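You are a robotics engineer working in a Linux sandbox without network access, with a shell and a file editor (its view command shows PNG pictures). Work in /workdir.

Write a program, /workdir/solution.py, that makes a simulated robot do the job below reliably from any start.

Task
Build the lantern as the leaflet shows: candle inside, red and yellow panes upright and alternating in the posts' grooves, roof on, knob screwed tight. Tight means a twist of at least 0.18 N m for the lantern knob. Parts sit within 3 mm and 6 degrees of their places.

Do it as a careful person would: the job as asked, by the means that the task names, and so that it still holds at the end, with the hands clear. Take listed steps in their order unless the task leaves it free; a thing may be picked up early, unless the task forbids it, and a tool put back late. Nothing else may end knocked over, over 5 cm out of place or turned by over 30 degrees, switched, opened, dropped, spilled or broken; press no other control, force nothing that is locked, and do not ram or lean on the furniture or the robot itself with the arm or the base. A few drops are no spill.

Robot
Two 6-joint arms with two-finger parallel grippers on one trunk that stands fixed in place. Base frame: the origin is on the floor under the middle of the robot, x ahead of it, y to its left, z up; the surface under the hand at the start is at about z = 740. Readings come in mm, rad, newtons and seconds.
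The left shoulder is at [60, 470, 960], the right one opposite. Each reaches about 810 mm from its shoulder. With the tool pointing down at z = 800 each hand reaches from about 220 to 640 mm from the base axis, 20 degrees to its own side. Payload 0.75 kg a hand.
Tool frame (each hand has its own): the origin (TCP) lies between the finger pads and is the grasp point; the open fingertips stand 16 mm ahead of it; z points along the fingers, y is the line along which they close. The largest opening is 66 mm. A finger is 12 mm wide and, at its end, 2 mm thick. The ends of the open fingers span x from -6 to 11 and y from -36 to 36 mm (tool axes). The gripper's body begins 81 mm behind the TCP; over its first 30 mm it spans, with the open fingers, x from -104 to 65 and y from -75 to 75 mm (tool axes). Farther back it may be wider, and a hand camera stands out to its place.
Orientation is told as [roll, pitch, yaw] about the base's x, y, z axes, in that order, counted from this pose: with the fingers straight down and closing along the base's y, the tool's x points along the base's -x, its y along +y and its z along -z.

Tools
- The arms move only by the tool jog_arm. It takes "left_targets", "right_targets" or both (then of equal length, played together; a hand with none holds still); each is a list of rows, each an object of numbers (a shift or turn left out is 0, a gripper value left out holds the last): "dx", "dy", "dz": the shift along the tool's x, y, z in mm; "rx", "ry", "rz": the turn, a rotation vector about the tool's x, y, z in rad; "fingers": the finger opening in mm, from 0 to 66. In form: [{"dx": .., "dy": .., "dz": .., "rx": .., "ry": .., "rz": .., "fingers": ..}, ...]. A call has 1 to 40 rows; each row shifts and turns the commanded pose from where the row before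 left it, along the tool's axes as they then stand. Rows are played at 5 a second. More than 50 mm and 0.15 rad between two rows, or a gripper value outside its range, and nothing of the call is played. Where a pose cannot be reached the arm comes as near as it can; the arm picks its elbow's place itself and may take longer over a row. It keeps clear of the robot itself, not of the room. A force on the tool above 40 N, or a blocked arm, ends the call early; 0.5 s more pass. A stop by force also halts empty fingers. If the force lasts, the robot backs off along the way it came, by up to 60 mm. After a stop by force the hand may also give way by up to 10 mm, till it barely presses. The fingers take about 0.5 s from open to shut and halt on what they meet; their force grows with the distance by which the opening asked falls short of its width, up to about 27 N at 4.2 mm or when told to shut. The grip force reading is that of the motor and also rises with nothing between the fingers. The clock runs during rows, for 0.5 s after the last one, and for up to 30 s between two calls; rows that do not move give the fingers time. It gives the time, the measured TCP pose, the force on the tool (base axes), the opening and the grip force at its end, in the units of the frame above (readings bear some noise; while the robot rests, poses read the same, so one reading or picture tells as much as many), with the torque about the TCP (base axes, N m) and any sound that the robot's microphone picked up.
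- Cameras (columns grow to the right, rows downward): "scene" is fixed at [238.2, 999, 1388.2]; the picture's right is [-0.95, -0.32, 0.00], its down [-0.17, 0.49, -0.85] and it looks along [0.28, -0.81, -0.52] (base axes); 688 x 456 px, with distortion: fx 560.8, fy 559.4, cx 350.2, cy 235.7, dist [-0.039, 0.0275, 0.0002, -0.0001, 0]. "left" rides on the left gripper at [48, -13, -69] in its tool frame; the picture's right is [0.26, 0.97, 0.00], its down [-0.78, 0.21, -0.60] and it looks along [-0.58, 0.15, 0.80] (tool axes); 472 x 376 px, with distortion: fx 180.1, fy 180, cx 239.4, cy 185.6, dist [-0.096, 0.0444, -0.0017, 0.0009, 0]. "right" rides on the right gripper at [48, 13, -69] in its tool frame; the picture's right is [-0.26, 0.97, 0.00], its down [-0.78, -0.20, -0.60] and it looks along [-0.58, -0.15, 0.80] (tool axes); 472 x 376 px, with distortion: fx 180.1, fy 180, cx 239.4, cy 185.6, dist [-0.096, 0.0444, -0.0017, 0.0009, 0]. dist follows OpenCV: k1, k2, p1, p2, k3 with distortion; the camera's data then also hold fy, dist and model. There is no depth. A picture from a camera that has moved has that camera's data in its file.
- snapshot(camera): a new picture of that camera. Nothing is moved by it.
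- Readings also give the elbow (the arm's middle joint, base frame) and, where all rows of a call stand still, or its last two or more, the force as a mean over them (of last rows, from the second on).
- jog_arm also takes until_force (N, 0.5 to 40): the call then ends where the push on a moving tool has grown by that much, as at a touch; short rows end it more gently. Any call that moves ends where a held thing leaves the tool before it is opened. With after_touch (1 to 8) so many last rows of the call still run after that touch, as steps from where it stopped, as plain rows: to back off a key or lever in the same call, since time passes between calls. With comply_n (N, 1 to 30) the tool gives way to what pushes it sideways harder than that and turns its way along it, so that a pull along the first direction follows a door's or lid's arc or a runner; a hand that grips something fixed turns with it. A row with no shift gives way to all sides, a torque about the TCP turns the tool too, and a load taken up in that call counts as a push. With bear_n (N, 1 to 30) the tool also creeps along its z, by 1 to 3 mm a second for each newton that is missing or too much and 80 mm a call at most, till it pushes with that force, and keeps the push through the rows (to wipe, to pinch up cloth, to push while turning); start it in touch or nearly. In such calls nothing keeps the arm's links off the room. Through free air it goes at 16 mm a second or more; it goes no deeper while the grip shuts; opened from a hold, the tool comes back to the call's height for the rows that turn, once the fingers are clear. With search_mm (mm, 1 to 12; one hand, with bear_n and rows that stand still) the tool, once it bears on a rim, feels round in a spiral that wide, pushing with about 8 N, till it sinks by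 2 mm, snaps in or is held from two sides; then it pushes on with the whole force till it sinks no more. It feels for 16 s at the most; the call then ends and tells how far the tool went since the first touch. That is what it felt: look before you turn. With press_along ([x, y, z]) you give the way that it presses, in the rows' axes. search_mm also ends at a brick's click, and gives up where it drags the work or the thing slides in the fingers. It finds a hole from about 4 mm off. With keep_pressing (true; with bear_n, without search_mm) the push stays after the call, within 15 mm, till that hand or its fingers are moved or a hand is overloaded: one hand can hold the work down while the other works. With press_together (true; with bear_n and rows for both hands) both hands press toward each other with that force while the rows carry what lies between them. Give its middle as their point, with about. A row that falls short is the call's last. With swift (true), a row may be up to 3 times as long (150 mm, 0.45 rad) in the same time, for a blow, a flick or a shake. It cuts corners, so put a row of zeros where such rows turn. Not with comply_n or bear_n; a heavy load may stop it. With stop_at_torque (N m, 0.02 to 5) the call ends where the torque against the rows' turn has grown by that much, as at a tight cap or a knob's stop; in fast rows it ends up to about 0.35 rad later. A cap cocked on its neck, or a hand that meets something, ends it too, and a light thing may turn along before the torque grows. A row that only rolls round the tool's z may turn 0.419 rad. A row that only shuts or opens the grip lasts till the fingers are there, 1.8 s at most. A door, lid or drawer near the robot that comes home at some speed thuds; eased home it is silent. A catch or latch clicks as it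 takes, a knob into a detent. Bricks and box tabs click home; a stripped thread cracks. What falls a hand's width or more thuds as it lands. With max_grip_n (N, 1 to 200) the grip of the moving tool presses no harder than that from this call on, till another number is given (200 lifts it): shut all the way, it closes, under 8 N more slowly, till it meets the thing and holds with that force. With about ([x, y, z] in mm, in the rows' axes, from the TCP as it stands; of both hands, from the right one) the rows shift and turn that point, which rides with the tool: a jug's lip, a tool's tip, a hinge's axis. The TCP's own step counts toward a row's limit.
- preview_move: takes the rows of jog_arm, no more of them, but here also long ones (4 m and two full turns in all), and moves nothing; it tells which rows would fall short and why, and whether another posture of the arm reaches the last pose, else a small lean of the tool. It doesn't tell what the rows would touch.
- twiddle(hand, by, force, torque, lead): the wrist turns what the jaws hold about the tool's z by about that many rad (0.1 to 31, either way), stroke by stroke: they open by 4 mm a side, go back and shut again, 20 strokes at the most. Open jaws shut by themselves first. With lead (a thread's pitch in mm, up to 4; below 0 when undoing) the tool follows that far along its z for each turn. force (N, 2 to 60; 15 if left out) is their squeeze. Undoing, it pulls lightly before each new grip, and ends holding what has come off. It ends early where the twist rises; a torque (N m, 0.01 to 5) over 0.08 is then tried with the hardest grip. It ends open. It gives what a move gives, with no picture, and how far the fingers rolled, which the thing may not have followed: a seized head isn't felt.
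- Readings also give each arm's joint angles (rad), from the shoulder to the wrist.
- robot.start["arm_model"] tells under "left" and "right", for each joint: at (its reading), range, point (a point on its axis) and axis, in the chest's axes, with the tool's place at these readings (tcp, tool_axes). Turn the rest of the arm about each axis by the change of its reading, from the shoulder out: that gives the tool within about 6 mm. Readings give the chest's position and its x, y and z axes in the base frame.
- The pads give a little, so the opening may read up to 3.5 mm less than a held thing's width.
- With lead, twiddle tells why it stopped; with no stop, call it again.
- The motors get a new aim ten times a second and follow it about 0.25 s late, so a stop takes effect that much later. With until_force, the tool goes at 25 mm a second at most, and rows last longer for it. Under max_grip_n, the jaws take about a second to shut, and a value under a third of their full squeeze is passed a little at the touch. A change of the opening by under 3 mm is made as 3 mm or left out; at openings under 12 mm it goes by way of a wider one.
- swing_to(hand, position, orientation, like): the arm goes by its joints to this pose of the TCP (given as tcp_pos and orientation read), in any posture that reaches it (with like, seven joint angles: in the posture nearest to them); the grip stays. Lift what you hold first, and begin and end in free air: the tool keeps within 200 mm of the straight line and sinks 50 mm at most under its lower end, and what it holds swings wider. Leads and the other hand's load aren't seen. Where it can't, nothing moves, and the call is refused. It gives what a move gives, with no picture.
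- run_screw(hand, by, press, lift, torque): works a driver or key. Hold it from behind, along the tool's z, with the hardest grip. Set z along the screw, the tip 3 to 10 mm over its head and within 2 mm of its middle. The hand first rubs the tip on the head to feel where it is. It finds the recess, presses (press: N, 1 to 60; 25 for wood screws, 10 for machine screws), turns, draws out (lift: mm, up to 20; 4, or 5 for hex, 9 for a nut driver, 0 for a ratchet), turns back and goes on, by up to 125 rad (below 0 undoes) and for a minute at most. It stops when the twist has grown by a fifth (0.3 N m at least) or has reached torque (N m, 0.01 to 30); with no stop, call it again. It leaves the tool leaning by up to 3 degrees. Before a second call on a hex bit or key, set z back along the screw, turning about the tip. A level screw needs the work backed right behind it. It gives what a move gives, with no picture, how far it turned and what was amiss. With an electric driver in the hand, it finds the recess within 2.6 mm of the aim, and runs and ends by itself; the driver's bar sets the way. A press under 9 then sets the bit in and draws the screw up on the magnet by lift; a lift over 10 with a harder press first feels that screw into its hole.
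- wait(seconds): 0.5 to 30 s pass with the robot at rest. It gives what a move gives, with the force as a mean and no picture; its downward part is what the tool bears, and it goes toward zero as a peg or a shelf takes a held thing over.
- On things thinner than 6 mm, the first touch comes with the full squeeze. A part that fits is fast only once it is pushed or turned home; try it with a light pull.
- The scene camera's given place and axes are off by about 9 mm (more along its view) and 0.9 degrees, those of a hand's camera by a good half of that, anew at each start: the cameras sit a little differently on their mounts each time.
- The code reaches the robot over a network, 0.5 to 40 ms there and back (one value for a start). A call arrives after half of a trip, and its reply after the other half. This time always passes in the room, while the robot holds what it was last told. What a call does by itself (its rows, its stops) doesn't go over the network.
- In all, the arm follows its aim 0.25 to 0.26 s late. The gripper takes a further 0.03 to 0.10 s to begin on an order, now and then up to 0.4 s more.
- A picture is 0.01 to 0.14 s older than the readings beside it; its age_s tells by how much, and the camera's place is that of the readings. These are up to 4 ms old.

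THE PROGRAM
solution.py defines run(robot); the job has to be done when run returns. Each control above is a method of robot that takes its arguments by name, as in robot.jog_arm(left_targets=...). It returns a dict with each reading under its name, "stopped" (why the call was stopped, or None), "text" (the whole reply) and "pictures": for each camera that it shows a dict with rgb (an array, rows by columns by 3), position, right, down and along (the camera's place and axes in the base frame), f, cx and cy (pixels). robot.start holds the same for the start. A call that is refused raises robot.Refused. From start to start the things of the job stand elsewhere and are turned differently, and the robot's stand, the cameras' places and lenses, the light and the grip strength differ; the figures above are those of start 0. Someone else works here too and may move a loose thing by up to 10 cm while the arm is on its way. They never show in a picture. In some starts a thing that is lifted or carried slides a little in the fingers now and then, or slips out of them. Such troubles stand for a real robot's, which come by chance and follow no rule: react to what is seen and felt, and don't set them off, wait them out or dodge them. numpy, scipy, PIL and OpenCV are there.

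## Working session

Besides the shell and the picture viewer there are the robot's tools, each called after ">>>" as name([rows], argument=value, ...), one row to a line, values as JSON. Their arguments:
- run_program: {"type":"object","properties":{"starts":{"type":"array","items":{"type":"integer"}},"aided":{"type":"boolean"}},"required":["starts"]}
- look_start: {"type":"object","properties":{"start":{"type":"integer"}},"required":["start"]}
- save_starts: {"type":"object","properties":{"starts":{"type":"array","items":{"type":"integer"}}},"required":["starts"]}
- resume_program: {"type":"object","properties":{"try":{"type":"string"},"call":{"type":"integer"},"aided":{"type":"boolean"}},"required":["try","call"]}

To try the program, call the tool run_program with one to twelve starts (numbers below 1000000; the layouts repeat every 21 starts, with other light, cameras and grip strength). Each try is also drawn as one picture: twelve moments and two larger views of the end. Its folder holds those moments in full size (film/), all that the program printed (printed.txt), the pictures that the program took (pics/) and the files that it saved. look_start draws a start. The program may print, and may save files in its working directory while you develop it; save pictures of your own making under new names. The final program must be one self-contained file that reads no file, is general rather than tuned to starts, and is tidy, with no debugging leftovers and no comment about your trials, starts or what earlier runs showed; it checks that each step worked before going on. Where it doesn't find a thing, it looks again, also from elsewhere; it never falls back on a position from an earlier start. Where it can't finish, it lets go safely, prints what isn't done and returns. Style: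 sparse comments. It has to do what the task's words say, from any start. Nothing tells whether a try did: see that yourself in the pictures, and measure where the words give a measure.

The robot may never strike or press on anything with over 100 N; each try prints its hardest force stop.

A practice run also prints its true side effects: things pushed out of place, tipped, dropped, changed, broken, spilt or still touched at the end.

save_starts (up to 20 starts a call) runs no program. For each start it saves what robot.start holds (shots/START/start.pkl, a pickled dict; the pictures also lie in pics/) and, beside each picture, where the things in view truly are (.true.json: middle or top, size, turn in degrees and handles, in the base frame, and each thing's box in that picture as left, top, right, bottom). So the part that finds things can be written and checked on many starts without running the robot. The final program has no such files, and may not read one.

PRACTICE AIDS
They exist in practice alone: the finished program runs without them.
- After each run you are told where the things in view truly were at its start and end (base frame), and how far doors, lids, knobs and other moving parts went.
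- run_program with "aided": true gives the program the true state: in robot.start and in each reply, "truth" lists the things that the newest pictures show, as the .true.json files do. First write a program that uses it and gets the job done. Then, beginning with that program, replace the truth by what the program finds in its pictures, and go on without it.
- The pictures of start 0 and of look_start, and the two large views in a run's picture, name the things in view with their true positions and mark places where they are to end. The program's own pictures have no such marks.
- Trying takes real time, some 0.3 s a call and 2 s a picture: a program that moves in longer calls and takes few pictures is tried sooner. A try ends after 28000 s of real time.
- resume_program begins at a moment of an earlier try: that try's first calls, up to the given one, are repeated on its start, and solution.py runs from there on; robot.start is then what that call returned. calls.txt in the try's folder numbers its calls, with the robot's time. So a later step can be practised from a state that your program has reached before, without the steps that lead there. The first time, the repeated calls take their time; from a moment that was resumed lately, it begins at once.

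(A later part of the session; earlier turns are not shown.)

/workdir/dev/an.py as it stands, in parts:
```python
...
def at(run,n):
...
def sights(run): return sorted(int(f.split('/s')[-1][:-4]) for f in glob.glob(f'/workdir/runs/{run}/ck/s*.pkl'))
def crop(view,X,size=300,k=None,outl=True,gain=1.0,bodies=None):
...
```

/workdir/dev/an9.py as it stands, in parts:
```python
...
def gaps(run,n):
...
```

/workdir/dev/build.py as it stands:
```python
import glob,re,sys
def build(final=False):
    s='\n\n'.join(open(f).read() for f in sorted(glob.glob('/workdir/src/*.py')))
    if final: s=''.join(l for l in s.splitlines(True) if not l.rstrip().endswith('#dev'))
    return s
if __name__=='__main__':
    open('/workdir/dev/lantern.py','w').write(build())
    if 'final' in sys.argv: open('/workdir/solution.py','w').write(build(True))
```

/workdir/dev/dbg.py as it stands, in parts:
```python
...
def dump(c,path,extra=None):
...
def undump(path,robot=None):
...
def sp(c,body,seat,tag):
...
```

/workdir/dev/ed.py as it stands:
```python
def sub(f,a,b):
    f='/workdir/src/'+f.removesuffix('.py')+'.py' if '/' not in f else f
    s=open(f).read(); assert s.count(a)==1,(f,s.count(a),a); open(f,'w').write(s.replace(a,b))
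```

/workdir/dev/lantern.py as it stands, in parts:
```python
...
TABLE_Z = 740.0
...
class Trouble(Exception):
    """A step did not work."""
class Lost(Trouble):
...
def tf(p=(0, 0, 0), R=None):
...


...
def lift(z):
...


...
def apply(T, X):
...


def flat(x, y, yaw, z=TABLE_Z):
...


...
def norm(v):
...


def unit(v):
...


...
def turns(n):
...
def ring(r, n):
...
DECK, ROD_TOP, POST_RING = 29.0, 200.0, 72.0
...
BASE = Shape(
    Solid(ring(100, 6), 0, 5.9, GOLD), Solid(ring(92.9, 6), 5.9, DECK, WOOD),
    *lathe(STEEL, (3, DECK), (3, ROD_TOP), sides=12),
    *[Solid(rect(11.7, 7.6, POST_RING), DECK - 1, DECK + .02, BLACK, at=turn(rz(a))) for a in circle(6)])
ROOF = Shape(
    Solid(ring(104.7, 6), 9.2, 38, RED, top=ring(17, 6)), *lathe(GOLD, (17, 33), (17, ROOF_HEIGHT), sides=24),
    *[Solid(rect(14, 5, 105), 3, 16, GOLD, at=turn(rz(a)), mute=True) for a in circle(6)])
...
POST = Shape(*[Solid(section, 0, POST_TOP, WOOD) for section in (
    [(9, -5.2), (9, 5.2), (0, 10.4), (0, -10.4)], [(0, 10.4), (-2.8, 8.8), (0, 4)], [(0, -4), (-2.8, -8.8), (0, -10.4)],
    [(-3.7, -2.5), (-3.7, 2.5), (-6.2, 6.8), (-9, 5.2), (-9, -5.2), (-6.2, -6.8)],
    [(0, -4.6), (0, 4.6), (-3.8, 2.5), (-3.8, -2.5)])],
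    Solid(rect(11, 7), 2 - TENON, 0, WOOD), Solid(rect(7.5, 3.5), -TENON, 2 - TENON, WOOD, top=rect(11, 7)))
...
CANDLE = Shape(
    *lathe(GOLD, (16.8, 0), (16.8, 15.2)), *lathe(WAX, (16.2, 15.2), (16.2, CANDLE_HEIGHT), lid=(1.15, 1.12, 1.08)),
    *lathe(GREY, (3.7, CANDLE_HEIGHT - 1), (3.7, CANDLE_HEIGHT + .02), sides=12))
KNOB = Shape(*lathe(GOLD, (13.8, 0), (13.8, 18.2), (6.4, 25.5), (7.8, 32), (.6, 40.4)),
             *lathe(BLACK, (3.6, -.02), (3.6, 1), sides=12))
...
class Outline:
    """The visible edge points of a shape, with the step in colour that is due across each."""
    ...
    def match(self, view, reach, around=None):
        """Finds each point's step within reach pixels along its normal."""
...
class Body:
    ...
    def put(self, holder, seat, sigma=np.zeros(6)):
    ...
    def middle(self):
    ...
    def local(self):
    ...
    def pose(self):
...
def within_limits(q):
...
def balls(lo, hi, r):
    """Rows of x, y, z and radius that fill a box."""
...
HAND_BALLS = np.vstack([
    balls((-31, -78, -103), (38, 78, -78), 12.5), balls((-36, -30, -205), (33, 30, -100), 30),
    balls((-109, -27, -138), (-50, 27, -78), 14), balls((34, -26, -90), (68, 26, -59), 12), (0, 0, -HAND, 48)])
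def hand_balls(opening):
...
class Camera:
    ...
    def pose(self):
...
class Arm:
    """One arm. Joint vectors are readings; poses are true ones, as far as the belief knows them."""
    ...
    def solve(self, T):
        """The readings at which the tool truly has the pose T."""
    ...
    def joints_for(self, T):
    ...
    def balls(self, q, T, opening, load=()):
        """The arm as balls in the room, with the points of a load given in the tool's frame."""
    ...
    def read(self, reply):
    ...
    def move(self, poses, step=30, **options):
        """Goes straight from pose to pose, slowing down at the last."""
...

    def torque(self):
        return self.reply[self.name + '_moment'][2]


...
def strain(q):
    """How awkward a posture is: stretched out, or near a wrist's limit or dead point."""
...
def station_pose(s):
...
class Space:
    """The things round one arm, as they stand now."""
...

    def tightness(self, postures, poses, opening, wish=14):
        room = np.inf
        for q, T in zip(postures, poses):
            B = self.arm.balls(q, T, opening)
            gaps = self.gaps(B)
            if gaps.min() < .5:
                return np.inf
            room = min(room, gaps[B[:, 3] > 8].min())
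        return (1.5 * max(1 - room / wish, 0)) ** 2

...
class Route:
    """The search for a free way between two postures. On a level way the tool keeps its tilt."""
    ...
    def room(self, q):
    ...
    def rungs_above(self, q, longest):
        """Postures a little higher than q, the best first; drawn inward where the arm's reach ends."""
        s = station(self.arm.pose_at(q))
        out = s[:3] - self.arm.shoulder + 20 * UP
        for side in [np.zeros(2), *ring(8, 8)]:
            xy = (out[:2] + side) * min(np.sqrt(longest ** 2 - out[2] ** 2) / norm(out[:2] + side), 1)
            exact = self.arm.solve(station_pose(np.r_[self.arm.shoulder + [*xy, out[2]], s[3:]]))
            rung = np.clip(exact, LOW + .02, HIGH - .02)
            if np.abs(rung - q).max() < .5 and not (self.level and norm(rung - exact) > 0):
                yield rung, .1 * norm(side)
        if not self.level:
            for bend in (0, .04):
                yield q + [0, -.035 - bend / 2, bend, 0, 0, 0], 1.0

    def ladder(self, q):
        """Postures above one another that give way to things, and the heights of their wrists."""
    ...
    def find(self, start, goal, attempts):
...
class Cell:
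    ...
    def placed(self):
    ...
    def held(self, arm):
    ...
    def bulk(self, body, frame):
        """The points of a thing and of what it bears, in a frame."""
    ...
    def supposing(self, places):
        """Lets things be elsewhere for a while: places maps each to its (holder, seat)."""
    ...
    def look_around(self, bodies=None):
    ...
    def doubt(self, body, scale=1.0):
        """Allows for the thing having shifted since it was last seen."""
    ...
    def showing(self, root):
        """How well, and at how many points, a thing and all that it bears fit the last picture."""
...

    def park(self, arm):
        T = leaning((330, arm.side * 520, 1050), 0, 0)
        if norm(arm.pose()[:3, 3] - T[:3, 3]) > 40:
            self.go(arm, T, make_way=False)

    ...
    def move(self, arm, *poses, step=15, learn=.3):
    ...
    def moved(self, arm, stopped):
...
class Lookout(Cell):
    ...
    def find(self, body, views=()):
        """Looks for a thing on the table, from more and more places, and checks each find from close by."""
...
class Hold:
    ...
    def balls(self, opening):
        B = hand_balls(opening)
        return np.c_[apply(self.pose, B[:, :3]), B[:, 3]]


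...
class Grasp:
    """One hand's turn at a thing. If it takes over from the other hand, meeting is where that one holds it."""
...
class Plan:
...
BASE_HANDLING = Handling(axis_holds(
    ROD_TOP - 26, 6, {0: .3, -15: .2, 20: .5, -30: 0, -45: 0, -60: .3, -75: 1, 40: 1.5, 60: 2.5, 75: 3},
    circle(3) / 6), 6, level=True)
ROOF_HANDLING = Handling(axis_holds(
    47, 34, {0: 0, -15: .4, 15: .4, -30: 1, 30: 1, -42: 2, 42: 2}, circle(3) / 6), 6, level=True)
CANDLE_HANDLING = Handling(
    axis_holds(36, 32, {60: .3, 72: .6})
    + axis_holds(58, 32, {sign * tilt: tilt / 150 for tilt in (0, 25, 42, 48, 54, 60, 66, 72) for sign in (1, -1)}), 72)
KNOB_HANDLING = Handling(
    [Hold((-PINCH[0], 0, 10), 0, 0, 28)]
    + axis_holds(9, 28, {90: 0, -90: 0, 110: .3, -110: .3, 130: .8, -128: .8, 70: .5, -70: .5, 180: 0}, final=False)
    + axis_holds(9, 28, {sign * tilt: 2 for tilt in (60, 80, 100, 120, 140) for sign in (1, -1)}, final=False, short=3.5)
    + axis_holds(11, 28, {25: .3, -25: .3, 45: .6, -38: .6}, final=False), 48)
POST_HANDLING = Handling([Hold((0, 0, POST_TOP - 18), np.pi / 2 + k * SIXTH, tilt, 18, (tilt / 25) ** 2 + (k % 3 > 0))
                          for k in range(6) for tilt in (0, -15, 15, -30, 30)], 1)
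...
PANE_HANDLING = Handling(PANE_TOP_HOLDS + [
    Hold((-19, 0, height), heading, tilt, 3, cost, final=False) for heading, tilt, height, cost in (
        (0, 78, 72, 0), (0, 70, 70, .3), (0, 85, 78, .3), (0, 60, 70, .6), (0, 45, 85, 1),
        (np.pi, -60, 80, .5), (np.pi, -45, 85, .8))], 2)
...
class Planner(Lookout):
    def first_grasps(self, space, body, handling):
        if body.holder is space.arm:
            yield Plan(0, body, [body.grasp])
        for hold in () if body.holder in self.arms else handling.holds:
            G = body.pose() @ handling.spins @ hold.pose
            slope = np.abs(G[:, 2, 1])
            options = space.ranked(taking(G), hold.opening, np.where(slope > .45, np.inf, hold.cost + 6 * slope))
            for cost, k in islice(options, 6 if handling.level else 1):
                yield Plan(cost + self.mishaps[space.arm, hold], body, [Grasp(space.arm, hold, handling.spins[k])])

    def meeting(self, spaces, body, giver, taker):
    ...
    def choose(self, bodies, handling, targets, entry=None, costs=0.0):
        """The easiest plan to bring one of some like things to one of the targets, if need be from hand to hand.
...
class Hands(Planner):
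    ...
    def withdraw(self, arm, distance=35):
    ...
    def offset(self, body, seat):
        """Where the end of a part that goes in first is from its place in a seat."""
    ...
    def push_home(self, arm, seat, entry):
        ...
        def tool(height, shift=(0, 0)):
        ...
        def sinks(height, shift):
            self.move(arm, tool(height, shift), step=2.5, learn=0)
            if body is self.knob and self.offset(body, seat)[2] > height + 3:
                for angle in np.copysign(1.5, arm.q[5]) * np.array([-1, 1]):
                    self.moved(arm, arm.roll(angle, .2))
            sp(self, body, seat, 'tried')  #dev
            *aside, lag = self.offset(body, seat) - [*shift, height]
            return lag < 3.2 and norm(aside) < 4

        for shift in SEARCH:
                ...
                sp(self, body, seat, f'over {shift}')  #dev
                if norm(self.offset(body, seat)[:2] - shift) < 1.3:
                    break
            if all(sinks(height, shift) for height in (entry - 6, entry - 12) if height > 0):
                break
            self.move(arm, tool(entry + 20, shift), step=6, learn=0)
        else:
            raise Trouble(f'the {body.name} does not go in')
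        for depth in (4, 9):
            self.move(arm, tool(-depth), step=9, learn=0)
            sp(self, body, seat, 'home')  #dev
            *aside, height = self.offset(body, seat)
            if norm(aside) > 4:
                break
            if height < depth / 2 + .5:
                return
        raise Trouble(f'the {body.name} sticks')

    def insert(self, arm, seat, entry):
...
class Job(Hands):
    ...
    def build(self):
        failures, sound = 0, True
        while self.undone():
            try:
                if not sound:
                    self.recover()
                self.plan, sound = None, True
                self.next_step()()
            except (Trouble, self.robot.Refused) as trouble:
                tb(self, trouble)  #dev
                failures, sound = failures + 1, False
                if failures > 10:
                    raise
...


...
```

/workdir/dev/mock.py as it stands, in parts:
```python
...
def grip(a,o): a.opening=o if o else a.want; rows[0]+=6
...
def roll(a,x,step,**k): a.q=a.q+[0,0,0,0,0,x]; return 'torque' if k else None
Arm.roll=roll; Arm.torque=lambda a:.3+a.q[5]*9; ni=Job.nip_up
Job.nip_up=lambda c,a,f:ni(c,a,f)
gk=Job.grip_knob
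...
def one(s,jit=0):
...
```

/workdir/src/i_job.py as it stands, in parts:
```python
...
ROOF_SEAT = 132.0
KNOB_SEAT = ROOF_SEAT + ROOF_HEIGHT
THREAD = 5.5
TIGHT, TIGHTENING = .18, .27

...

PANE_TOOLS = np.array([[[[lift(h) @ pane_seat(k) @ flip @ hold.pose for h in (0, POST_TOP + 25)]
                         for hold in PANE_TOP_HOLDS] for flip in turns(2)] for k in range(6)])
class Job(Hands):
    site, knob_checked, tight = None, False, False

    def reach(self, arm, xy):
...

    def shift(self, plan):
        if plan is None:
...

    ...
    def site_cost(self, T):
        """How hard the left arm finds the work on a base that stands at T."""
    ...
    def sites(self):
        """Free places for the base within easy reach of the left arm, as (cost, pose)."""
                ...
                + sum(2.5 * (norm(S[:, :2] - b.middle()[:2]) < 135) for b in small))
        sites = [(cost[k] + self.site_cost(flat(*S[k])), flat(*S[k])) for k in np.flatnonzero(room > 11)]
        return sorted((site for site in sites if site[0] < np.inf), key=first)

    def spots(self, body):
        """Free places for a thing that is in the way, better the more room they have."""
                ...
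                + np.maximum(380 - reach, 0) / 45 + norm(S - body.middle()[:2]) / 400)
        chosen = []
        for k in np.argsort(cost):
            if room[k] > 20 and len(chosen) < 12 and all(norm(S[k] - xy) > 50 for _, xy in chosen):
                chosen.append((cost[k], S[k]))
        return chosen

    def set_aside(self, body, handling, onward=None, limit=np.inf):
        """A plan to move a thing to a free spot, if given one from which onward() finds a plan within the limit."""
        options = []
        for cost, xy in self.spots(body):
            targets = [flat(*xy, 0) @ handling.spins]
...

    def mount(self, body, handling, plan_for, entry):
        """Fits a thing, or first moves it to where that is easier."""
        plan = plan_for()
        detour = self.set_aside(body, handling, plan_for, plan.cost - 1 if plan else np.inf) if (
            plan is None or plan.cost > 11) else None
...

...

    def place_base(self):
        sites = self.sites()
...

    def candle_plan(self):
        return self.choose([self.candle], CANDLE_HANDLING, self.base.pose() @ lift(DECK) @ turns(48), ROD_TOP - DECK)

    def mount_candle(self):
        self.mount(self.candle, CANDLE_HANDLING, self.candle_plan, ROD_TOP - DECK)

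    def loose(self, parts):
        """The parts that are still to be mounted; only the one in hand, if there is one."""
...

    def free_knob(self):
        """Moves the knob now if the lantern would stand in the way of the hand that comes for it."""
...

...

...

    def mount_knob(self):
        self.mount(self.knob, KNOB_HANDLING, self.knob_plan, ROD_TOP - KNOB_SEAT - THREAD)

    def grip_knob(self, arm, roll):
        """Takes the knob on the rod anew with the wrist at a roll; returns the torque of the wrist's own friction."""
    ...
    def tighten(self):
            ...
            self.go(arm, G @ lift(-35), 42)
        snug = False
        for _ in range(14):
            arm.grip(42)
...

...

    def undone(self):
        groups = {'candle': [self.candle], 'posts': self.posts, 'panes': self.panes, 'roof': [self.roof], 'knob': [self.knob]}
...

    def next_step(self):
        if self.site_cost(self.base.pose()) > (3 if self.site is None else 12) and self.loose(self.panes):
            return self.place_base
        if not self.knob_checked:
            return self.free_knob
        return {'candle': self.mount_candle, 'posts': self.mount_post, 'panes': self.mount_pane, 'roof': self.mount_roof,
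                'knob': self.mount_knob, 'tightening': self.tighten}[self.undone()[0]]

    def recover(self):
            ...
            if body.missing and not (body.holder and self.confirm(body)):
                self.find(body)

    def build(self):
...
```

```bash
cd /workdir && python3 - <<'EOF'
import sys; sys.path.insert(0,'dev')
from ed import sub
sub('h_skills',"""            self.move(arm, tool(height, shift), step=2.5, learn=0)
            if body is self.knob and self.offset(body, seat)[2] > height + 3:
                for angle in np.copysign(1.5, arm.q[5]) * np.array([-1, 1]):
                    self.moved(arm, arm.roll(angle, .2))
            sp(self, body, seat, 'tried')  #dev
            *aside, lag = self.offset(body, seat) - [*shift, height]
            return lag < 3.2 and norm(aside) < 4
""","""            for more in (0, 4, 8):
                self.move(arm, tool(height - more, shift), step=2.5, learn=0)
                if body is self.knob and self.offset(body, seat)[2] > height + 3:
                    for angle in np.copysign(1.5, arm.q[5]) * np.array([-1, 1]):
                        self.moved(arm, arm.roll(angle, .2))
                sp(self, body, seat, 'tried')  #dev
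                *aside, lag = self.offset(body, seat) - [*shift, height]
                if lag < 3 or norm(aside) > 4 or arm.push() > 6.5:
                    break
            return lag < 3 and norm(aside) < 4
""")
sub('h_skills',"""        for depth in (4, 9):
            self.move(arm, tool(-depth), step=9, learn=0)
            sp(self, body, seat, 'home')  #dev
            *aside, height = self.offset(body, seat)
            if norm(aside) > 4:
                break
            if height < depth / 2 + .5:
                return
        raise Trouble(f'the {body.name} sticks')
""","""        goals = ((-3, 3), (-8, 5.5))
        if body in self.panes:
            # A pane slides the last bit by itself, so the fingers can stay off the posts.
            space = Space(self, arm)
            height = next((h for h in range(3, 21, 3) if space.room(tool(h), arm.opening + 14) > 3.5), 21)
            goals = ((height, 28),)
        for height, enough in goals:
            self.move(arm, tool(height), step=9, learn=0)
            sp(self, body, seat, 'home')  #dev
            *aside, height = self.offset(body, seat)
            if height < enough and norm(aside) < 7:
                return
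        raise Trouble(f'the {body.name} sticks')
""")
sub('e_space',"""    def tightness(self""","""    def room(self, T, opening):
        return self.gaps(self.arm.balls(self.arm.solve(T), T, opening)).min()

    def tightness(self""")
sub('d_arm',"""    def torque(self):""","""    def push(self):
        return self.reply[self.name + '_wrist_force'][2]

    def torque(self):""")
s=open('src/i_job.py').read()
a=s.index("    def place_base(self):"); b=s.index("    def candle_plan(self):")
s=s[:a]+'''    def graspable(self, body, site=None, built=False):
        """Whether a hand can get at the candle or the knob, with the bare base or the lantern at a site."""
        places = {} if site is None else {self.base: (None, tf(5 * unit(body.middle() - site[:3, 3]) * [1, 1, 0]) @ site)}
        if built:
            places.update({part: (self.base, seat) for part, seat in zip([self.candle, *self.posts, *self.panes, self.roof], SEATS)})
        with self.supposing(places):
            return any(plan for arm in self.arms
                       for plan in self.first_grasps(Space(self, arm, alone=True), body, self.handling(body)))

    def hindered(self, body, site):
        moving = norm(site - self.base.pose()).max() > 0
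        return (moving and norm(body.middle()[:2] - site[:2, 3]) < 135
                or not self.graspable(body, site, built=body is self.knob))

    def arrange(self):
        """Moves one thing so that the base comes within easy reach and the lantern will not bar a hand's way."""
        here, best = self.base.pose(), (np.inf,)
        small = {body: self.graspable(body) for body in (self.candle, self.knob) if body.holder is None}
        for cost, site in sorted([(self.site_cost(here) - (1.5 if self.site is None else 6), here), *self.sites()], key=first):
            if cost < best[0]:
                hindered = [body for body in small if self.hindered(body, site)]
                cost += sum(2.5 if small[body] else 4 if self.graspable(body, site) else 30 for body in hindered)
                best = min(best, (cost, site, hindered), key=first)
        if best[0] == np.inf:
            raise Trouble('there is no room for the base within reach')
        cost, self.site, hindered = best
        print('site', self.site[:2, 3].round(), f'cost {cost:.1f} now {self.site_cost(here):.1f}', [b.name for b in hindered])  #dev
        for body in hindered:
            if small[body]:
                return self.shift(self.set_aside(body, lambda: None if self.hindered(body, self.site) else DONE))
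        for body in hindered:
            if not self.graspable(body, self.site):
                return self.shift(self.set_aside(self.base, lambda: DONE if self.graspable(body) else None))
        if self.site is not here:
            return self.shift(self.choose([self.base], BASE_HANDLING, self.site @ turns(6)) or self.set_aside(self.base))
        self.arranged = here

'''+s[b:]
a=s.index("    def free_knob(self):"); b=s.index("    def mount_knob(self):")
s=s[:a]+s[b:]
open('src/i_job.py','w').write(s)
sub('i_job',"""        sites = [(cost[k] + self.site_cost(flat(*S[k])), flat(*S[k])) for k in np.flatnonzero(room > 11)]
        return sorted((site for site in sites if site[0] < np.inf), key=first)
""","""        chosen = []
        for cost, k in sorted((cost[k] + self.site_cost(flat(*S[k])), k) for k in np.flatnonzero(room > 11)):
            if cost < np.inf and len(chosen) < 16 and all(norm(S[k, :2] - T[:2, 3]) > 25 for _, T in chosen):
                chosen.append((cost, flat(*S[k])))
        return chosen
""")
sub('i_job',"""    def set_aside(self, body, handling, onward=None, limit=np.inf):""","""    def set_aside(self, body, onward=None, limit=np.inf):""")
sub('i_job',"""        options = []
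        for cost, xy in self.spots(body):""","""        options, handling = [], self.handling(body)
        for cost, xy in self.spots(body):""")
sub('i_job',"""    def mount(self, body, handling, plan_for, entry):""","""    def mount(self, body, plan_for, entry):""")
sub('i_job',"self.set_aside(body, handling, plan_for,","self.set_aside(body, plan_for,")
sub('i_job',"self.mount(self.candle, CANDLE_HANDLING, ","self.mount(self.candle, ")
sub('i_job',"self.mount(self.knob, KNOB_HANDLING, ","self.mount(self.knob, ")
sub('i_job',"""    site, knob_checked, tight = None, False, False
""","""    site, arranged, tight = None, None, False

    def handling(self, body):
        return {BASE: BASE_HANDLING, ROOF: ROOF_HANDLING, CANDLE: CANDLE_HANDLING, KNOB: KNOB_HANDLING,
                POST: POST_HANDLING}.get(body.shape, PANE_HANDLING)
""")
sub('i_job',"""PANE_TOOLS = ""","""SEATS = [lift(DECK), *map(post_seat, range(6)), *map(pane_seat, range(6)), lift(ROOF_SEAT)]
DONE = Plan(0, None, [])
PANE_TOOLS = """)
sub('i_job',"""        if self.site_cost(self.base.pose()) > (3 if self.site is None else 12) and self.loose(self.panes):
            return self.place_base
        if not self.knob_checked:
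            return self.free_knob
""","""        if not self.arranged and self.loose(self.panes) and self.held_parts() in ([], [self.base]):
            return self.arrange
""")
sub('i_job',"        self.arranged = here\n","        self.arranged = True\n")
sub('i_job',"site, arranged, tight = None, None, False","site, arranged, tight = None, False, False")
sub('i_job',"""                self.find(body)
""","""                self.arranged = False
                self.find(body)
""")
sub('i_job',"""    def next_step(self):""","""    def held_parts(self):
        return [body for body in self.bodies if body.holder in self.arms]

    def next_step(self):""")
s=open('src/i_job.py').read()
a=s.index("        snug = False\n"); b=s.index("    def undone(self):")
s=s[:a]+'''        snug, frictions = False, []
        for _ in range(14):
            arm.grip(42)
            frictions.append(self.grip_knob(arm, 0 if snug else -2.65))
            height = self.knob.local()[2, 3] - KNOB_SEAT
            print(f'   knob h={height:.1f} friction={frictions[-1]} snug={snug} t={arm.reply["time"]:.0f}')  #dev
            if snug and height < 2 and self.nip_up(arm) - np.median(frictions) > TIGHT + .02:
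                self.tight = True
                return self.withdraw(arm, 45)
            snug = arm.roll(2.7 - arm.q[5], .2, stop_at_torque=.12) is not None
        raise Trouble('the knob does not come tight')

    def nip_up(self, arm):
        """Turns on until the fingers have slid over a few ridges of the knob; returns the torque that they reached."""
        torques = []
        for _ in range(20):
            self.moved(arm, arm.roll(.04, .02))
            torques.append(arm.torque())
        print('   torques', np.round(torques, 2), arm.reply[arm.name + '_grip_force'])  #dev
        return np.mean(sorted(torques)[-3:])

'''+s[b:]
s=s.replace("TIGHT, TIGHTENING = .18, .27","TIGHT = .18")
open('src/i_job.py','w').write(s)
sub('dev/mock.py',"""Arm.roll=roll; Arm.torque=lambda a:.3+a.q[5]*9; ni=Job.nip_up
Job.nip_up=lambda c,a,f:ni(c,a,f)""","""Arm.roll=roll; Arm.torque=lambda a:.3+a.q[5]*9; Job.watch=lambda c:None""")
EOF
python3 dev/build.py && cd dev && timeout 570 python3 mock.py 0 1 2 3 4 5 6 7 8 9 10 11
```

```text
0 ok cpu27 move676s | site [430. 172.] cost 4.0 now inf [] base:0.7/l-45 site [430. 172.] cost -5.5 now 0.5 [] candle:5.5/r42@536.-16. candle:3.9/l66 pane:7.1/r78>l-12 knob:5.5/r110>l0
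1 ok cpu40 move667s | site [455. 193.] cost 1.2 now inf [] base:0.4/l-30 site [455. 193.] cost -5.5 now 0.5 [] candle:1.1/l-48 knob:6.5/r-128>l0
2 ok cpu30 move673s | site [355.  81.] cost 1.2 now inf [] base:0.5/l-30 site [355.  81.] cost -5.3 now 0.7 [] candle:1.7/r-48 knob:7.7/r110>l0
3 ok cpu31 move652s | site [436. 182.] cost 1.4 now inf [] base:0.5/l-30 site [436. 182.] cost -5.6 now 0.4 [] candle:6.9/r66 pane:7.2/r-60>l22 knob:6.5/r110>l0
4 ok cpu55 move762s | site [421. 138.] cost 1.5 now inf [] base:0.5/l-30 site [421. 138.] cost -5.2 now 0.8 [] candle:7.5/l60 knob:5.8/r-110>l0
6 ok cpu52 move659s | site [527. 198.] cost 4.2 now inf [] base:0.7/l-45 site [527. 198.] cost -2.7 now 3.3 [] candle:1.2/l-48 post:3.9/l-15 pane:9.3/r-60>l35 pane:9.3/r-60>l35 knob:9.3/r-110>l0
5 FAIL mount_knob the right arm finds no free way @mount/shift/set_down/go/go cpu95 move607s | site [404.  93.] cost 2.9 now 5.9 [] base:0.4/l-30 site [404.  93.] cost -4.4 now 1.6 [] candle:2.8/l-54 post:3.4/l0 pane:7.0/r-60>l22 knob:4.3/r90@410.-286.
7 ok cpu39 move673s | site [386. 125.] cost 3.9 now inf [] base:1.7/r40 site [386. 125.] cost -5.6 now 0.4 [] candle:1.4/r-48 pane:7.3/r-60>l22 knob:5.7/r110>l0
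8 ok cpu45 move741s | site [419. 489.] cost 4.8 now inf [] base:0.6/l-45 site [419. 489.] cost -5.9 now 0.1 [] candle:1.1/l-54 pane:9.1/r-45>l35 pane:9.1/r-45>l35 pane:9.4/r-45>l35 pane:7.1/r70>l-12 knob:8.4/r110>l0
10 ok cpu38 move726s | site [471. 284.] cost 0.8 now 3.8 [] base:0.4/l-30 site [471. 284.] cost -5.8 now 0.2 [] candle:1.9/r42@337.106. candle:1.2/l-48 pane:7.1/r-60>l22 knob:3.2/l-38@337.106. knob:0.7/l0
9 ok cpu54 move826s | site [536. 418.] cost 6.7 now inf [] base:1.4/l-45 site [536. 418.] cost -5.5 now 0.5 [] candle:4.1/r42@492.-80. candle:1.6/l-54 roof:2.4/l30 knob:7.5/r110>l0
11 ok cpu47 move679s | site [437. 131.] cost 2.4 now inf [] base:0.5/l-30 site [437. 131.] cost -4.6 now 1.4 [] candle:1.5/l-48 pane:7.2/r-60>l22 pane:7.3/r-60>l22 pane:7.4/r78>l-12 knob:7.3/r130>l0
```

```bash
cd /workdir/dev && cat > m5.py <<'EOF'
from mock import *
go=Job.go
def g(c,arm,T,opening=None,level=False,make_way=True):
    try: return go(c,arm,T,opening,level,make_way)
    except Trouble:
        if not make_way:
            load=c.bulk(c.held(arm),arm.pose()); r=Route(Space(c,arm),arm.opening,load); goal=arm.joints_for(T)
            print('start',arm.q,arm.pose()[:3,3],r.room(arm.q),'goal',goal,T[:3,3],r.room(goal),file=sys.stderr)
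            for q in (arm.q,goal):
                ru,h=r.ladder(q); print(len(ru),np.round(h[-1]),[round(r.room(x)) for x in ru],file=sys.stderr)
            print([(round(p.cost,1),p.grasps[0].hold.tilt) for p in c.first_grasps(Space(c,arm,alone=True),c.knob,KNOB_HANDLING)],file=sys.stderr)
        raise
Job.go=g
one(int(sys.argv[1]))
EOF
python3 m5.py 5
```

```text
5 FAIL mount_knob the right arm finds no free way @mount/shift/set_down/g/go/g/go cpu89 move607s | site [404.  93.] cost 2.9 now 5.9 [] base:0.4/l-30 site [404.  93.] cost -4.4 now 1.6 [] candle:2.8/l-54 post:3.4/l0 pane:7.0/r-60>l22 knob:4.3/r90@410.-286.start [0.84 0.67 1.53 0.01 0.68 1.53] [408.59 -75.16 788.66] 1.5750606551266628 goal [ 0.51  0.46  1.88  0.    0.8  -1.06] [ 410.23 -273.02  793.8 ] 20.0
1 22.0 [2]
20 413.0 [20, 20, 20, 20, 20, 20, 20, 20, 20, 20, 20, 20, 20, 20, 20, 20, 20, 20, 20, 20]
[(0, 90)]
```

```bash
cd /workdir && python3 - <<'EOF'
import sys; sys.path.insert(0,'dev')
from ed import sub
sub('e_space',"""        if not self.level:
            for bend in (0, .04):
                yield q + [0, -.035 - bend / 2, bend, 0, 0, 0], 1.0
""","""        if not self.level:
            for bend in (0, .04):
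                yield q + [0, -.035 - bend / 2, bend, 0, 0, 0], 1.0
        for side in ring(14, 8) if self.room(q) < 10 else ():
            rung = self.arm.solve(station_pose(s + [*side, 3, 0, 0, 0]))
            if within_limits(rung) and np.abs(rung - q).max() < .5:
                yield rung, 6.0
""")
sub('e_space','the best first; drawn inward where the arm\'s reach ends."""','the best first; drawn inward where the reach ends, aside where it is tight."""')
sub('i_job',"""        places = {} if site is None else {self.base: (None, tf(5 * unit(body.middle() - site[:3, 3]) * [1, 1, 0]) @ site)}
""","""        places = {}
        if site is not None:
            margin = unit(body.middle() - site[:3, 3]) * [1, 1, 0] * (20 if built else 5)
            places[self.base] = None, tf(margin) @ site
""")
EOF
python3 dev/build.py && cd dev && timeout 570 python3 mock.py 5 12 13 14 15 16 17 18 19 | sed 's/site \[[^]]*\] cost -[^]]*\]//'
```

```text
5 FAIL mount_knob the right arm finds no free way @mount/shift/set_down/go/go cpu91 move607s | site [404.  93.] cost 2.9 now 5.9 [] base:0.4/l-30  candle:2.8/l-54 post:3.4/l0 pane:7.0/r-60>l22 knob:4.3/r90@410.-286.
12 ok cpu103 move811s | site [460. 189.] cost 2.1 now inf [] base:0.7/l-45  candle:8.2/r54@406.31. candle:1.3/l-48 knob:6.1/r-38@661.-313. knob:10.2/r100>l0
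13 ok cpu27 move641s | site [402.  56.] cost 4.6 now inf [] base:0.7/l-45  candle:1.7/r-48 post:3.7/l-15 knob:8.8/r110>l0
14 ok cpu23 move681s | site [422. 626.] cost 3.4 now inf [] base:0.5/l-30  candle:0.9/l-54 pane:7.0/r78>l-12 knob:5.9/r110>l0
15 ok cpu26 move611s | site [462. 259.] cost 0.6 now 3.6 [] base:0.3/l-30  candle:3.1/l-48 pane:7.1/r-60>l22 knob:5.8/r-128>l0
17 ok cpu32 move676s | site [429. 209.] cost 0.8 now inf [] base:0.4/l-30  candle:9.7/r-25>l72 pane:7.2/r-60>l22 knob:6.1/r110>l0
16 ok cpu54 move720s | site [461. 212.] cost 1.4 now inf [] base:0.6/l-30  candle:1.1/l-54 pane:7.3/r-60>l22 pane:7.4/r-60>l22 pane:7.3/r78>l-12 knob:7.5/r-110>l0
19 ok cpu30 move615s | site [465. 169.] cost 0.5 now 2.0 [] candle:7.6/r66 pane:7.0/r-60>l22 knob:6.9/r110>l0
18 ok cpu155 move715s |  candle:3.5/r60 pane:7.1/r-60>l22 pane:7.1/r78>l-12 knob:2.7/l110@523.467. knob:11.8/l70>r180>l0
```

```bash
cd /workdir/dev && cat > an10.py <<'EOF'
from an import *
rng=np.random.default_rng(0); R={}
for run in ('026_start2','026_start3'):
    S=[n for n in sights(run) if at(run,n)[3].get('aside')]
    for n in S[::2][:7]:
        for moved in (0,1):
            c,arm,b,k=at(run,n); things=[b for b in c.placed() if b.holder is None]
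            if moved:
                for t in things: a=rng.uniform(0,7); t.seat=tf(rng.uniform(25,100)*np.array([np.cos(a),np.sin(a),0]))@t.seat
            for t in things: c.doubt(t,2)
            c.look_around()
            for t in things: f,p=c.showing(t); R.setdefault((t.name,moved),[]).append(f'{f:.2f}/{p}'[1:])
for k in sorted(R): print(k,' '.join(R[k]))
EOF
python3 an10.py
```

```text
('base', 0) .95/223 .95/260 .95/306 .96/290 .94/23 .89/23 .90/24 .94/117 .97/142 .94/187 .95/257 .94/305 .91/317 .91/319
('base', 1) .10/176 .14/278 .10/333 .40/223 .11/43 .12/11 .05/48 .35/41 .18/101 .18/187 .44/239 .78/281 .25/331 .41/245
('knob', 0) .00/30 .00/30 .00/0 .00/16 .00/32 .00/32 .00/32 .00/45 .00/43 .00/43 .00/43 .00/41 .00/41 .00/39
('knob', 1) .00/34 .23/30 .00/0 .00/0 .00/16 .10/31 .00/33 .00/39 .00/41 .00/0 .00/17 .00/28 .00/15 .00/21
('pane rack', 0) .00/0 .90/30 .83/88 .90/53 .86/240 .85/240 .87/240 .90/129 .91/131 .91/131 .92/131 .92/131 .96/130 .95/129
('pane rack', 1) .00/83 .20/16 .24/154 .02/23 .05/243 .58/241 .21/232 .15/83 .20/63 .17/69 .38/61 .24/133 .43/87 .20/87
('post rack', 0) .93/181 .94/168 .92/158 .90/109 .00/83 .00/83 .00/83 .98/200 .99/196 .98/165 .00/71 .98/64 .00/62 .00/62
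('post rack', 1) .17/177 .08/185 .04/167 .10/102 .20/101 .10/104 .18/105 .23/200 .26/193 .29/147 .33/78 .46/63 .53/36 .36/53
('roof', 0) .80/91 .86/91 .88/91 .87/91 .84/84 .82/84 .79/84 .84/39 .85/51 .87/58 .84/50 .89/55 .88/34 .87/33
('roof', 1) .31/90 .23/90 .05/90 .07/93 .21/67 .33/85 .12/92 .20/55 .27/47 .11/29 .32/39 .36/57 .22/30 .14/31
```

```bash
cd /workdir/dev && python3 m5.py 5 2>&1 | tail -4 | cut -c1-300 & cd /workdir/dev && cat > an11.py <<'EOF'
from an import *
ims=[]
for run in ('026_start2','026_start3'):
    S=[n for n in sights(run) if at(run,n)[3].get('aside')][::2]
    for n in (S[0],S[5]):
        c,arm,b,k=at(run,n); v=c.look_around()
        for t in (c.knob,c.post_rack):
            E=Outline(v,t.shape,t.pose()); E.match(v,2); v.outlines={t:E}; ims.append(crop(v,apply(t.pose(),t.shape.corners),240)); print(t.name,t.fit,t.points)
cv2.imwrite('../tmp/m.png',np.vstack([np.hstack(ims[:4]),np.hstack(ims[4:])]))
EOF
python3 an11.py; wait
```

```text
knob 1.0 30
post rack 0.9656513485828405 92
knob 1.0 32
post rack 1.0 83
knob 1.0 45
post rack 1.0 66
knob 1.0 41
post rack 0.9861474206176613 61
1 22.0 [2]
20 413.0 [20, 20, 20, 20, 20, 20, 20, 20, 20, 20, 20, 20, 20, 20, 20, 20, 20, 20, 20, 20]
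[(0, 90)]
5 FAIL mount_knob the right arm finds no free way @mount/shift/set_down/g/go/g/go cpu89 move607s | site [404.  93.] cost 2.9 now 5.9 [] base:0.4/l-30 site [404.  93.] cost -4.4 now 1.6 [] candle:2.8/l-54 post:3.4/l0 pane:7.0/r-60>l22 knob:4.3/r90@410.-286.
```

View /workdir/tmp/m.png

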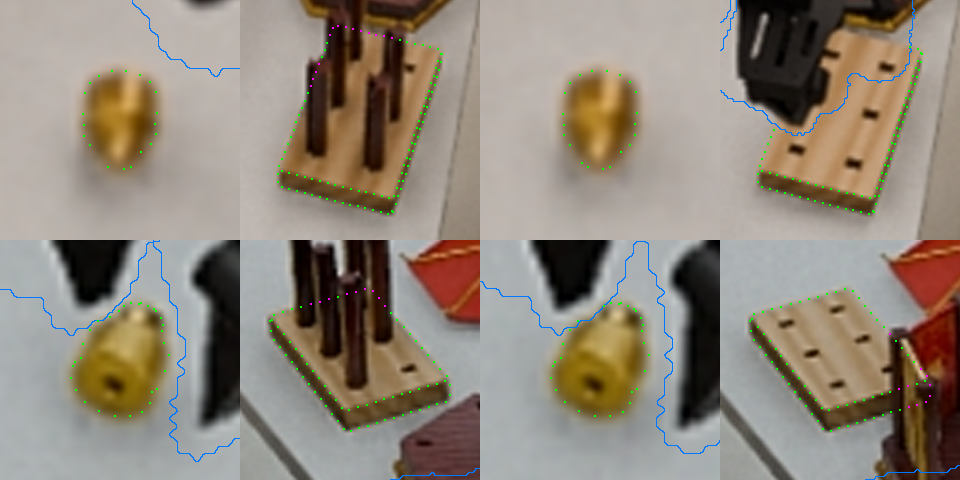

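```bash
cd /workdir/dev && python3 - <<'EOF'
s=open('m5.py').read()
s=s.replace("            for q in (arm.q,goal):","            dump(c,'../tmp/fail.pkl',(arm,T))\n            for q in (arm.q,goal):")
open('m5.py','w').write(s)
EOF
python3 m5.py 5 >/dev/null 2>&1; python3 - <<'EOF'
from an import *
c,(arm,T)=undump('../tmp/fail.pkl'); load=c.bulk(c.held(arm),arm.pose()); r=Route(Space(c,arm),arm.opening,load)
B=r.balls(arm.q); g=r.space.gaps(B); i=np.argsort(g)[:4]; print(apply(inv(arm.pose()),B[i,:3]).round(),B[i].round(),g[i])
print([(round(min(r.room(q),99),1),cost) for q,cost in r.rungs_above(arm.q,585)])
EOF
```

```text
[[ 46.  14. -78.]
 [ 56.  14. -78.]
 [ 56.   0. -78.]
 [ 46.   0. -78.]] [[369. -51. 868.  12.]
 [361. -44. 868.  12.]
 [353. -55. 864.  12.]
 [360. -61. 864.  12.]] [1.58 1.58 5.2  5.2 ]
[(np.float64(0.0), np.float64(0.0)), (np.float64(0.2), np.float64(0.8)), (np.float64(-1.9), np.float64(0.8)), (np.float64(-2.8), np.float64(0.8)), (np.float64(-2.0), np.float64(0.8)), (np.float64(-0.1), np.float64(0.8)), (np.float64(1.8), np.float64(0.8)), (np.float64(2.5), np.float64(0.8)), (np.float64(2.0), np.float64(0.8)), (np.float64(-2.8), 1.0), (np.float64(-1.6), 1.0), (np.float64(-1.4), 6.0), (np.float64(-1.4), 6.0), (np.float64(-1.4), 6.0), (np.float64(-1.4), 6.0), (np.float64(-1.4), 6.0), (np.float64(-1.4), 6.0), (np.float64(-1.4), 6.0), (np.float64(-1.4), 6.0)]
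```

```bash
cd /workdir && python3 - <<'EOF'
import sys; sys.path.insert(0,'dev')
from ed import sub
sub('e_space',"""        return self.gaps(self.arm.balls(self.arm.solve(T), T, opening)).min()
""","""        B = hand_balls(opening)
        return self.gaps(np.c_[apply(T, B[:, :3]), B[:, 3]]).min()
""")
sub('e_space',"""        for side in ring(14, 8) if self.room(q) < 10 else ():
            rung = self.arm.solve(station_pose(s + [*side, 3, 0, 0, 0]))
            if within_limits(rung) and np.abs(rung - q).max() < .5:
                yield rung, 6.0
""","")
sub('e_space','the best first; drawn inward where the reach ends, aside where it is tight."""','the best first; drawn inward where the arm\'s reach ends."""')
sub('g_plans',"""            for cost, k in islice(options, 6 if handling.level else 1):
                yield Plan(cost + self.mishaps[space.arm, hold], body, [Grasp(space.arm, hold, handling.spins[k])])
""","""            open_above = ((cost, k) for cost, k in options
                          if all(space.room(lift(h) @ G[k] @ lift(-h / 5), hold.width) > 0 for h in (50, 80)))
            for cost, k in islice(open_above, 6 if handling.level else 1):
                yield Plan(cost + self.mishaps[space.arm, hold], body, [Grasp(space.arm, hold, handling.spins[k])])
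""")
sub('f_cell',"""    def park(self, arm):""","""    def watch(self):
        \"\"\"Checks in the scene camera that nothing on the table has been moved.\"\"\"
        x, P = self.belief.x.copy(), self.belief.P.copy()
        things = [b for b in self.bodies if b.holder is None]
        for body in things:
            self.doubt(body, 2)
        self.look_around()
        self.belief.x, self.belief.P = x, P
        print('    watch', ' '.join(f'{b.name[:6]}:{self.showing(b)[0]:.2f}/{self.showing(b)[1]}' for b in things), [f'{b.name}:{b.fit:.2f}/{b.points}' for b in self.bodies if b.points >= 10 and b.fit < .5])  #dev
        for body in things:
            fit, points = self.showing(body)
            if fit < .55 and points >= 25:
                raise Lost(body)

    def park(self, arm):""")
sub('i_job',"""                self.next_step()()
""","""                self.watch()
                self.next_step()()
""")
EOF
python3 dev/build.py && cd dev && timeout 570 python3 mock.py 5 12 18 10 8 9 | sed 's/site \[[^]]*\] cost -[^]]*\]//'
```

```text
5 FAIL mount_knob the right arm finds no free way @mount/shift/set_down/go/go cpu89 move607s | site [404.  93.] cost 2.9 now 5.9 [] base:0.4/l-30  candle:2.8/l-54 post:3.4/l0 pane:7.0/r-60>l22 knob:4.3/r90@410.-286.
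12 ok cpu99 move811s | site [460. 189.] cost 2.1 now inf [] base:0.7/l-45  candle:8.2/r54@406.31. candle:1.3/l-48 knob:6.1/r-38@661.-313. knob:10.2/r100>l0
10 ok cpu39 move726s | site [471. 284.] cost 0.8 now 3.8 [] base:0.4/l-30  candle:1.9/r42@337.106. candle:1.2/l-48 pane:7.1/r-60>l22 knob:3.2/l-38@337.106. knob:0.7/l0
8 ok cpu42 move741s | site [419. 489.] cost 4.8 now inf [] base:0.6/l-45  candle:1.1/l-54 pane:9.1/r-45>l35 pane:9.1/r-45>l35 pane:9.4/r-45>l35 pane:7.1/r70>l-12 knob:8.4/r110>l0
9 ok cpu55 move826s | site [536. 418.] cost 6.7 now inf [] base:1.4/l-45  candle:4.1/r42@492.-80. candle:1.6/l-54 roof:2.4/l30 knob:7.5/r110>l0
18 ok cpu156 move715s |  candle:3.5/r60 pane:7.1/r-60>l22 pane:7.1/r78>l-12 knob:2.7/l110@523.467. knob:11.8/l70>r180>l0
```

```bash
cd /workdir/dev && python3 - <<'EOF'
from an import *
c,(arm,T)=undump('../tmp/fail.pkl'); sp=Space(c,arm,alone=True); G=lift(-25)@arm.pose()
print(G[:3,3],G[:3,2],[(h,round(sp.room(lift(h)@G,28),1),round(sp.room(lift(h)@G@lift(-h/5),28),1)) for h in range(0,101,10)])
EOF
```

```text
[408.59 -75.16 763.66] [ 0.17  0.2  -0.97] [(0, np.float64(0.7), np.float64(0.7)), (10, np.float64(-5.1), np.float64(-3.2)), (20, np.float64(2.8), np.float64(2.7)), (30, np.float64(-3.4), np.float64(-2.7)), (40, np.float64(-4.4), np.float64(3.0)), (50, np.float64(2.4), np.float64(2.1)), (60, np.float64(1.8), np.float64(2.5)), (70, np.float64(1.0), np.float64(4.4)), (80, np.float64(7.2), np.float64(7.2)), (90, np.float64(9.6), np.float64(11.3)), (100, np.float64(10.5), np.float64(12.5))]
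```

```bash
cd /workdir && python3 - <<'EOF'
import sys; sys.path.insert(0,'dev')
from ed import sub
sub('e_space',"""    def room(self, T, opening):
        B = hand_balls(opening)
""","""    def room(self, T, B):
""")
sub('h_skills',"space.room(tool(h), arm.opening + 14)","space.room(tool(h), hand_balls(arm.opening + 14))")
sub('g_plans',"""                          if all(space.room(lift(h) @ G[k] @ lift(-h / 5), hold.width) > 0 for h in (50, 80)))
""","""                          if all(space.room(lift(h) @ G[k], HAND_BALLS) > 4 for h in (12, 36, 48, 60, 75)))
""")
EOF
python3 dev/build.py && cd dev && timeout 570 python3 mock.py 5 12 18 10 4 0 | sed 's/site \[[^]]*\] cost -[^]]*\]//'
```

```text
5 ok cpu74 move686s | site [404.  93.] cost 2.9 now 5.9 [] base:0.4/l-30  candle:2.8/l-54 post:3.4/l0 pane:7.0/r-60>l22 knob:5.9/r60@390.-205. knob:6.4/r110>l0
12 ok cpu102 move811s | site [460. 189.] cost 2.1 now inf [] base:0.7/l-45  candle:8.2/r54@406.31. candle:1.3/l-48 knob:6.1/r-38@661.-313. knob:10.2/r100>l0
10 ok cpu39 move716s | site [471. 284.] cost 0.8 now 3.8 [] base:0.4/l-30  candle:1.9/r42@337.106. candle:1.2/l-48 pane:7.1/r-60>l22 knob:4.2/l45@337.106. knob:1.6/l0
4 ok cpu58 move762s | site [421. 138.] cost 1.5 now inf [] base:0.5/l-30  candle:7.5/l60 knob:5.8/r-110>l0
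0 ok cpu30 move676s | site [430. 172.] cost 4.0 now inf [] base:0.7/l-45  candle:5.5/r42@536.-16. candle:3.9/l66 pane:7.1/r78>l-12 knob:5.5/r110>l0
18 ok cpu165 move715s |  candle:3.5/r60 pane:7.1/r-60>l22 pane:7.1/r78>l-12 knob:2.7/l110@523.467. knob:11.8/l70>r180>l0
```

```bash
cd /workdir && python3 - <<'EOF'
import sys; sys.path.insert(0,'dev')
from ed import sub
sub('i_job',"""    def build(self):""","""    def let_go(self, arm):
        \"\"\"Puts whatever the hand holds down on the table as it is.\"\"\"
        body, space = self.held(arm), Space(self, arm, alone=True)
        X = self.bulk(body, np.eye(4))
        for _, xy in [*self.spots(body), (0, X.mean(0)[:2])]:
            G = tf((*(xy - X.mean(0)[:2]), TABLE_Z + 1 - X[:, 2].min())) @ arm.pose()
            if strain(arm.solve(G)) < np.inf and space.room(G, hand_balls(arm.opening)) > 0:
                self.go(arm, lift(30) @ G, level=self.handling(body).level)
                self.move(arm, G, step=6)
                body.put(None, body.pose())
                return self.withdraw(arm)

    def build(self):""")
sub('i_job',"""            except (Trouble, self.robot.Refused) as trouble:
                tb""","""            except (*SETBACKS, self.robot.Refused) as trouble:
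                tb""")
sub('i_job',"""    except (Trouble, robot.Refused) as trouble:
""","""    except (*SETBACKS, robot.Refused) as trouble:
""")
sub('i_job',"""        with suppress(Trouble, robot.Refused):
            job.park(arm)""","""        with suppress(*SETBACKS, robot.Refused):
            if job.held(arm):
                job.let_go(arm)
        with suppress(*SETBACKS, robot.Refused):
            job.park(arm)""")
sub('a_geom',"""        body.missing = True

""","""        body.missing = True


SETBACKS = Trouble, ValueError

""")
sub('i_job',"if failures > 10:","if failures > 14:")
EOF
python3 dev/build.py && cd dev && timeout 300 python3 mock.py 1 && cat ../solution.py | head -8
```

```text
1 ok cpu41 move667s | site [455. 193.] cost 1.2 now inf [] base:0.4/l-30 site [455. 193.] cost -5.5 now 0.5 [] candle:1.1/l-48 knob:6.5/r-128>l0
import os; os.environ['OMP_NUM_THREADS']=os.environ['OPENBLAS_NUM_THREADS']='1'
import sys,shutil; sys.path.insert(0,'/workdir/dev')
from dbg import *
def run(robot):
    shutil.copy('/workdir/dev/lantern.py','lantern.py')
    rec=Rec(robot); hook(rec,True); dumps(rec); out=sys.stdout; sys.stdout=open('out.txt','w',buffering=1); t0=time.process_time()
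    try: LN.run(rec)
    finally:
```

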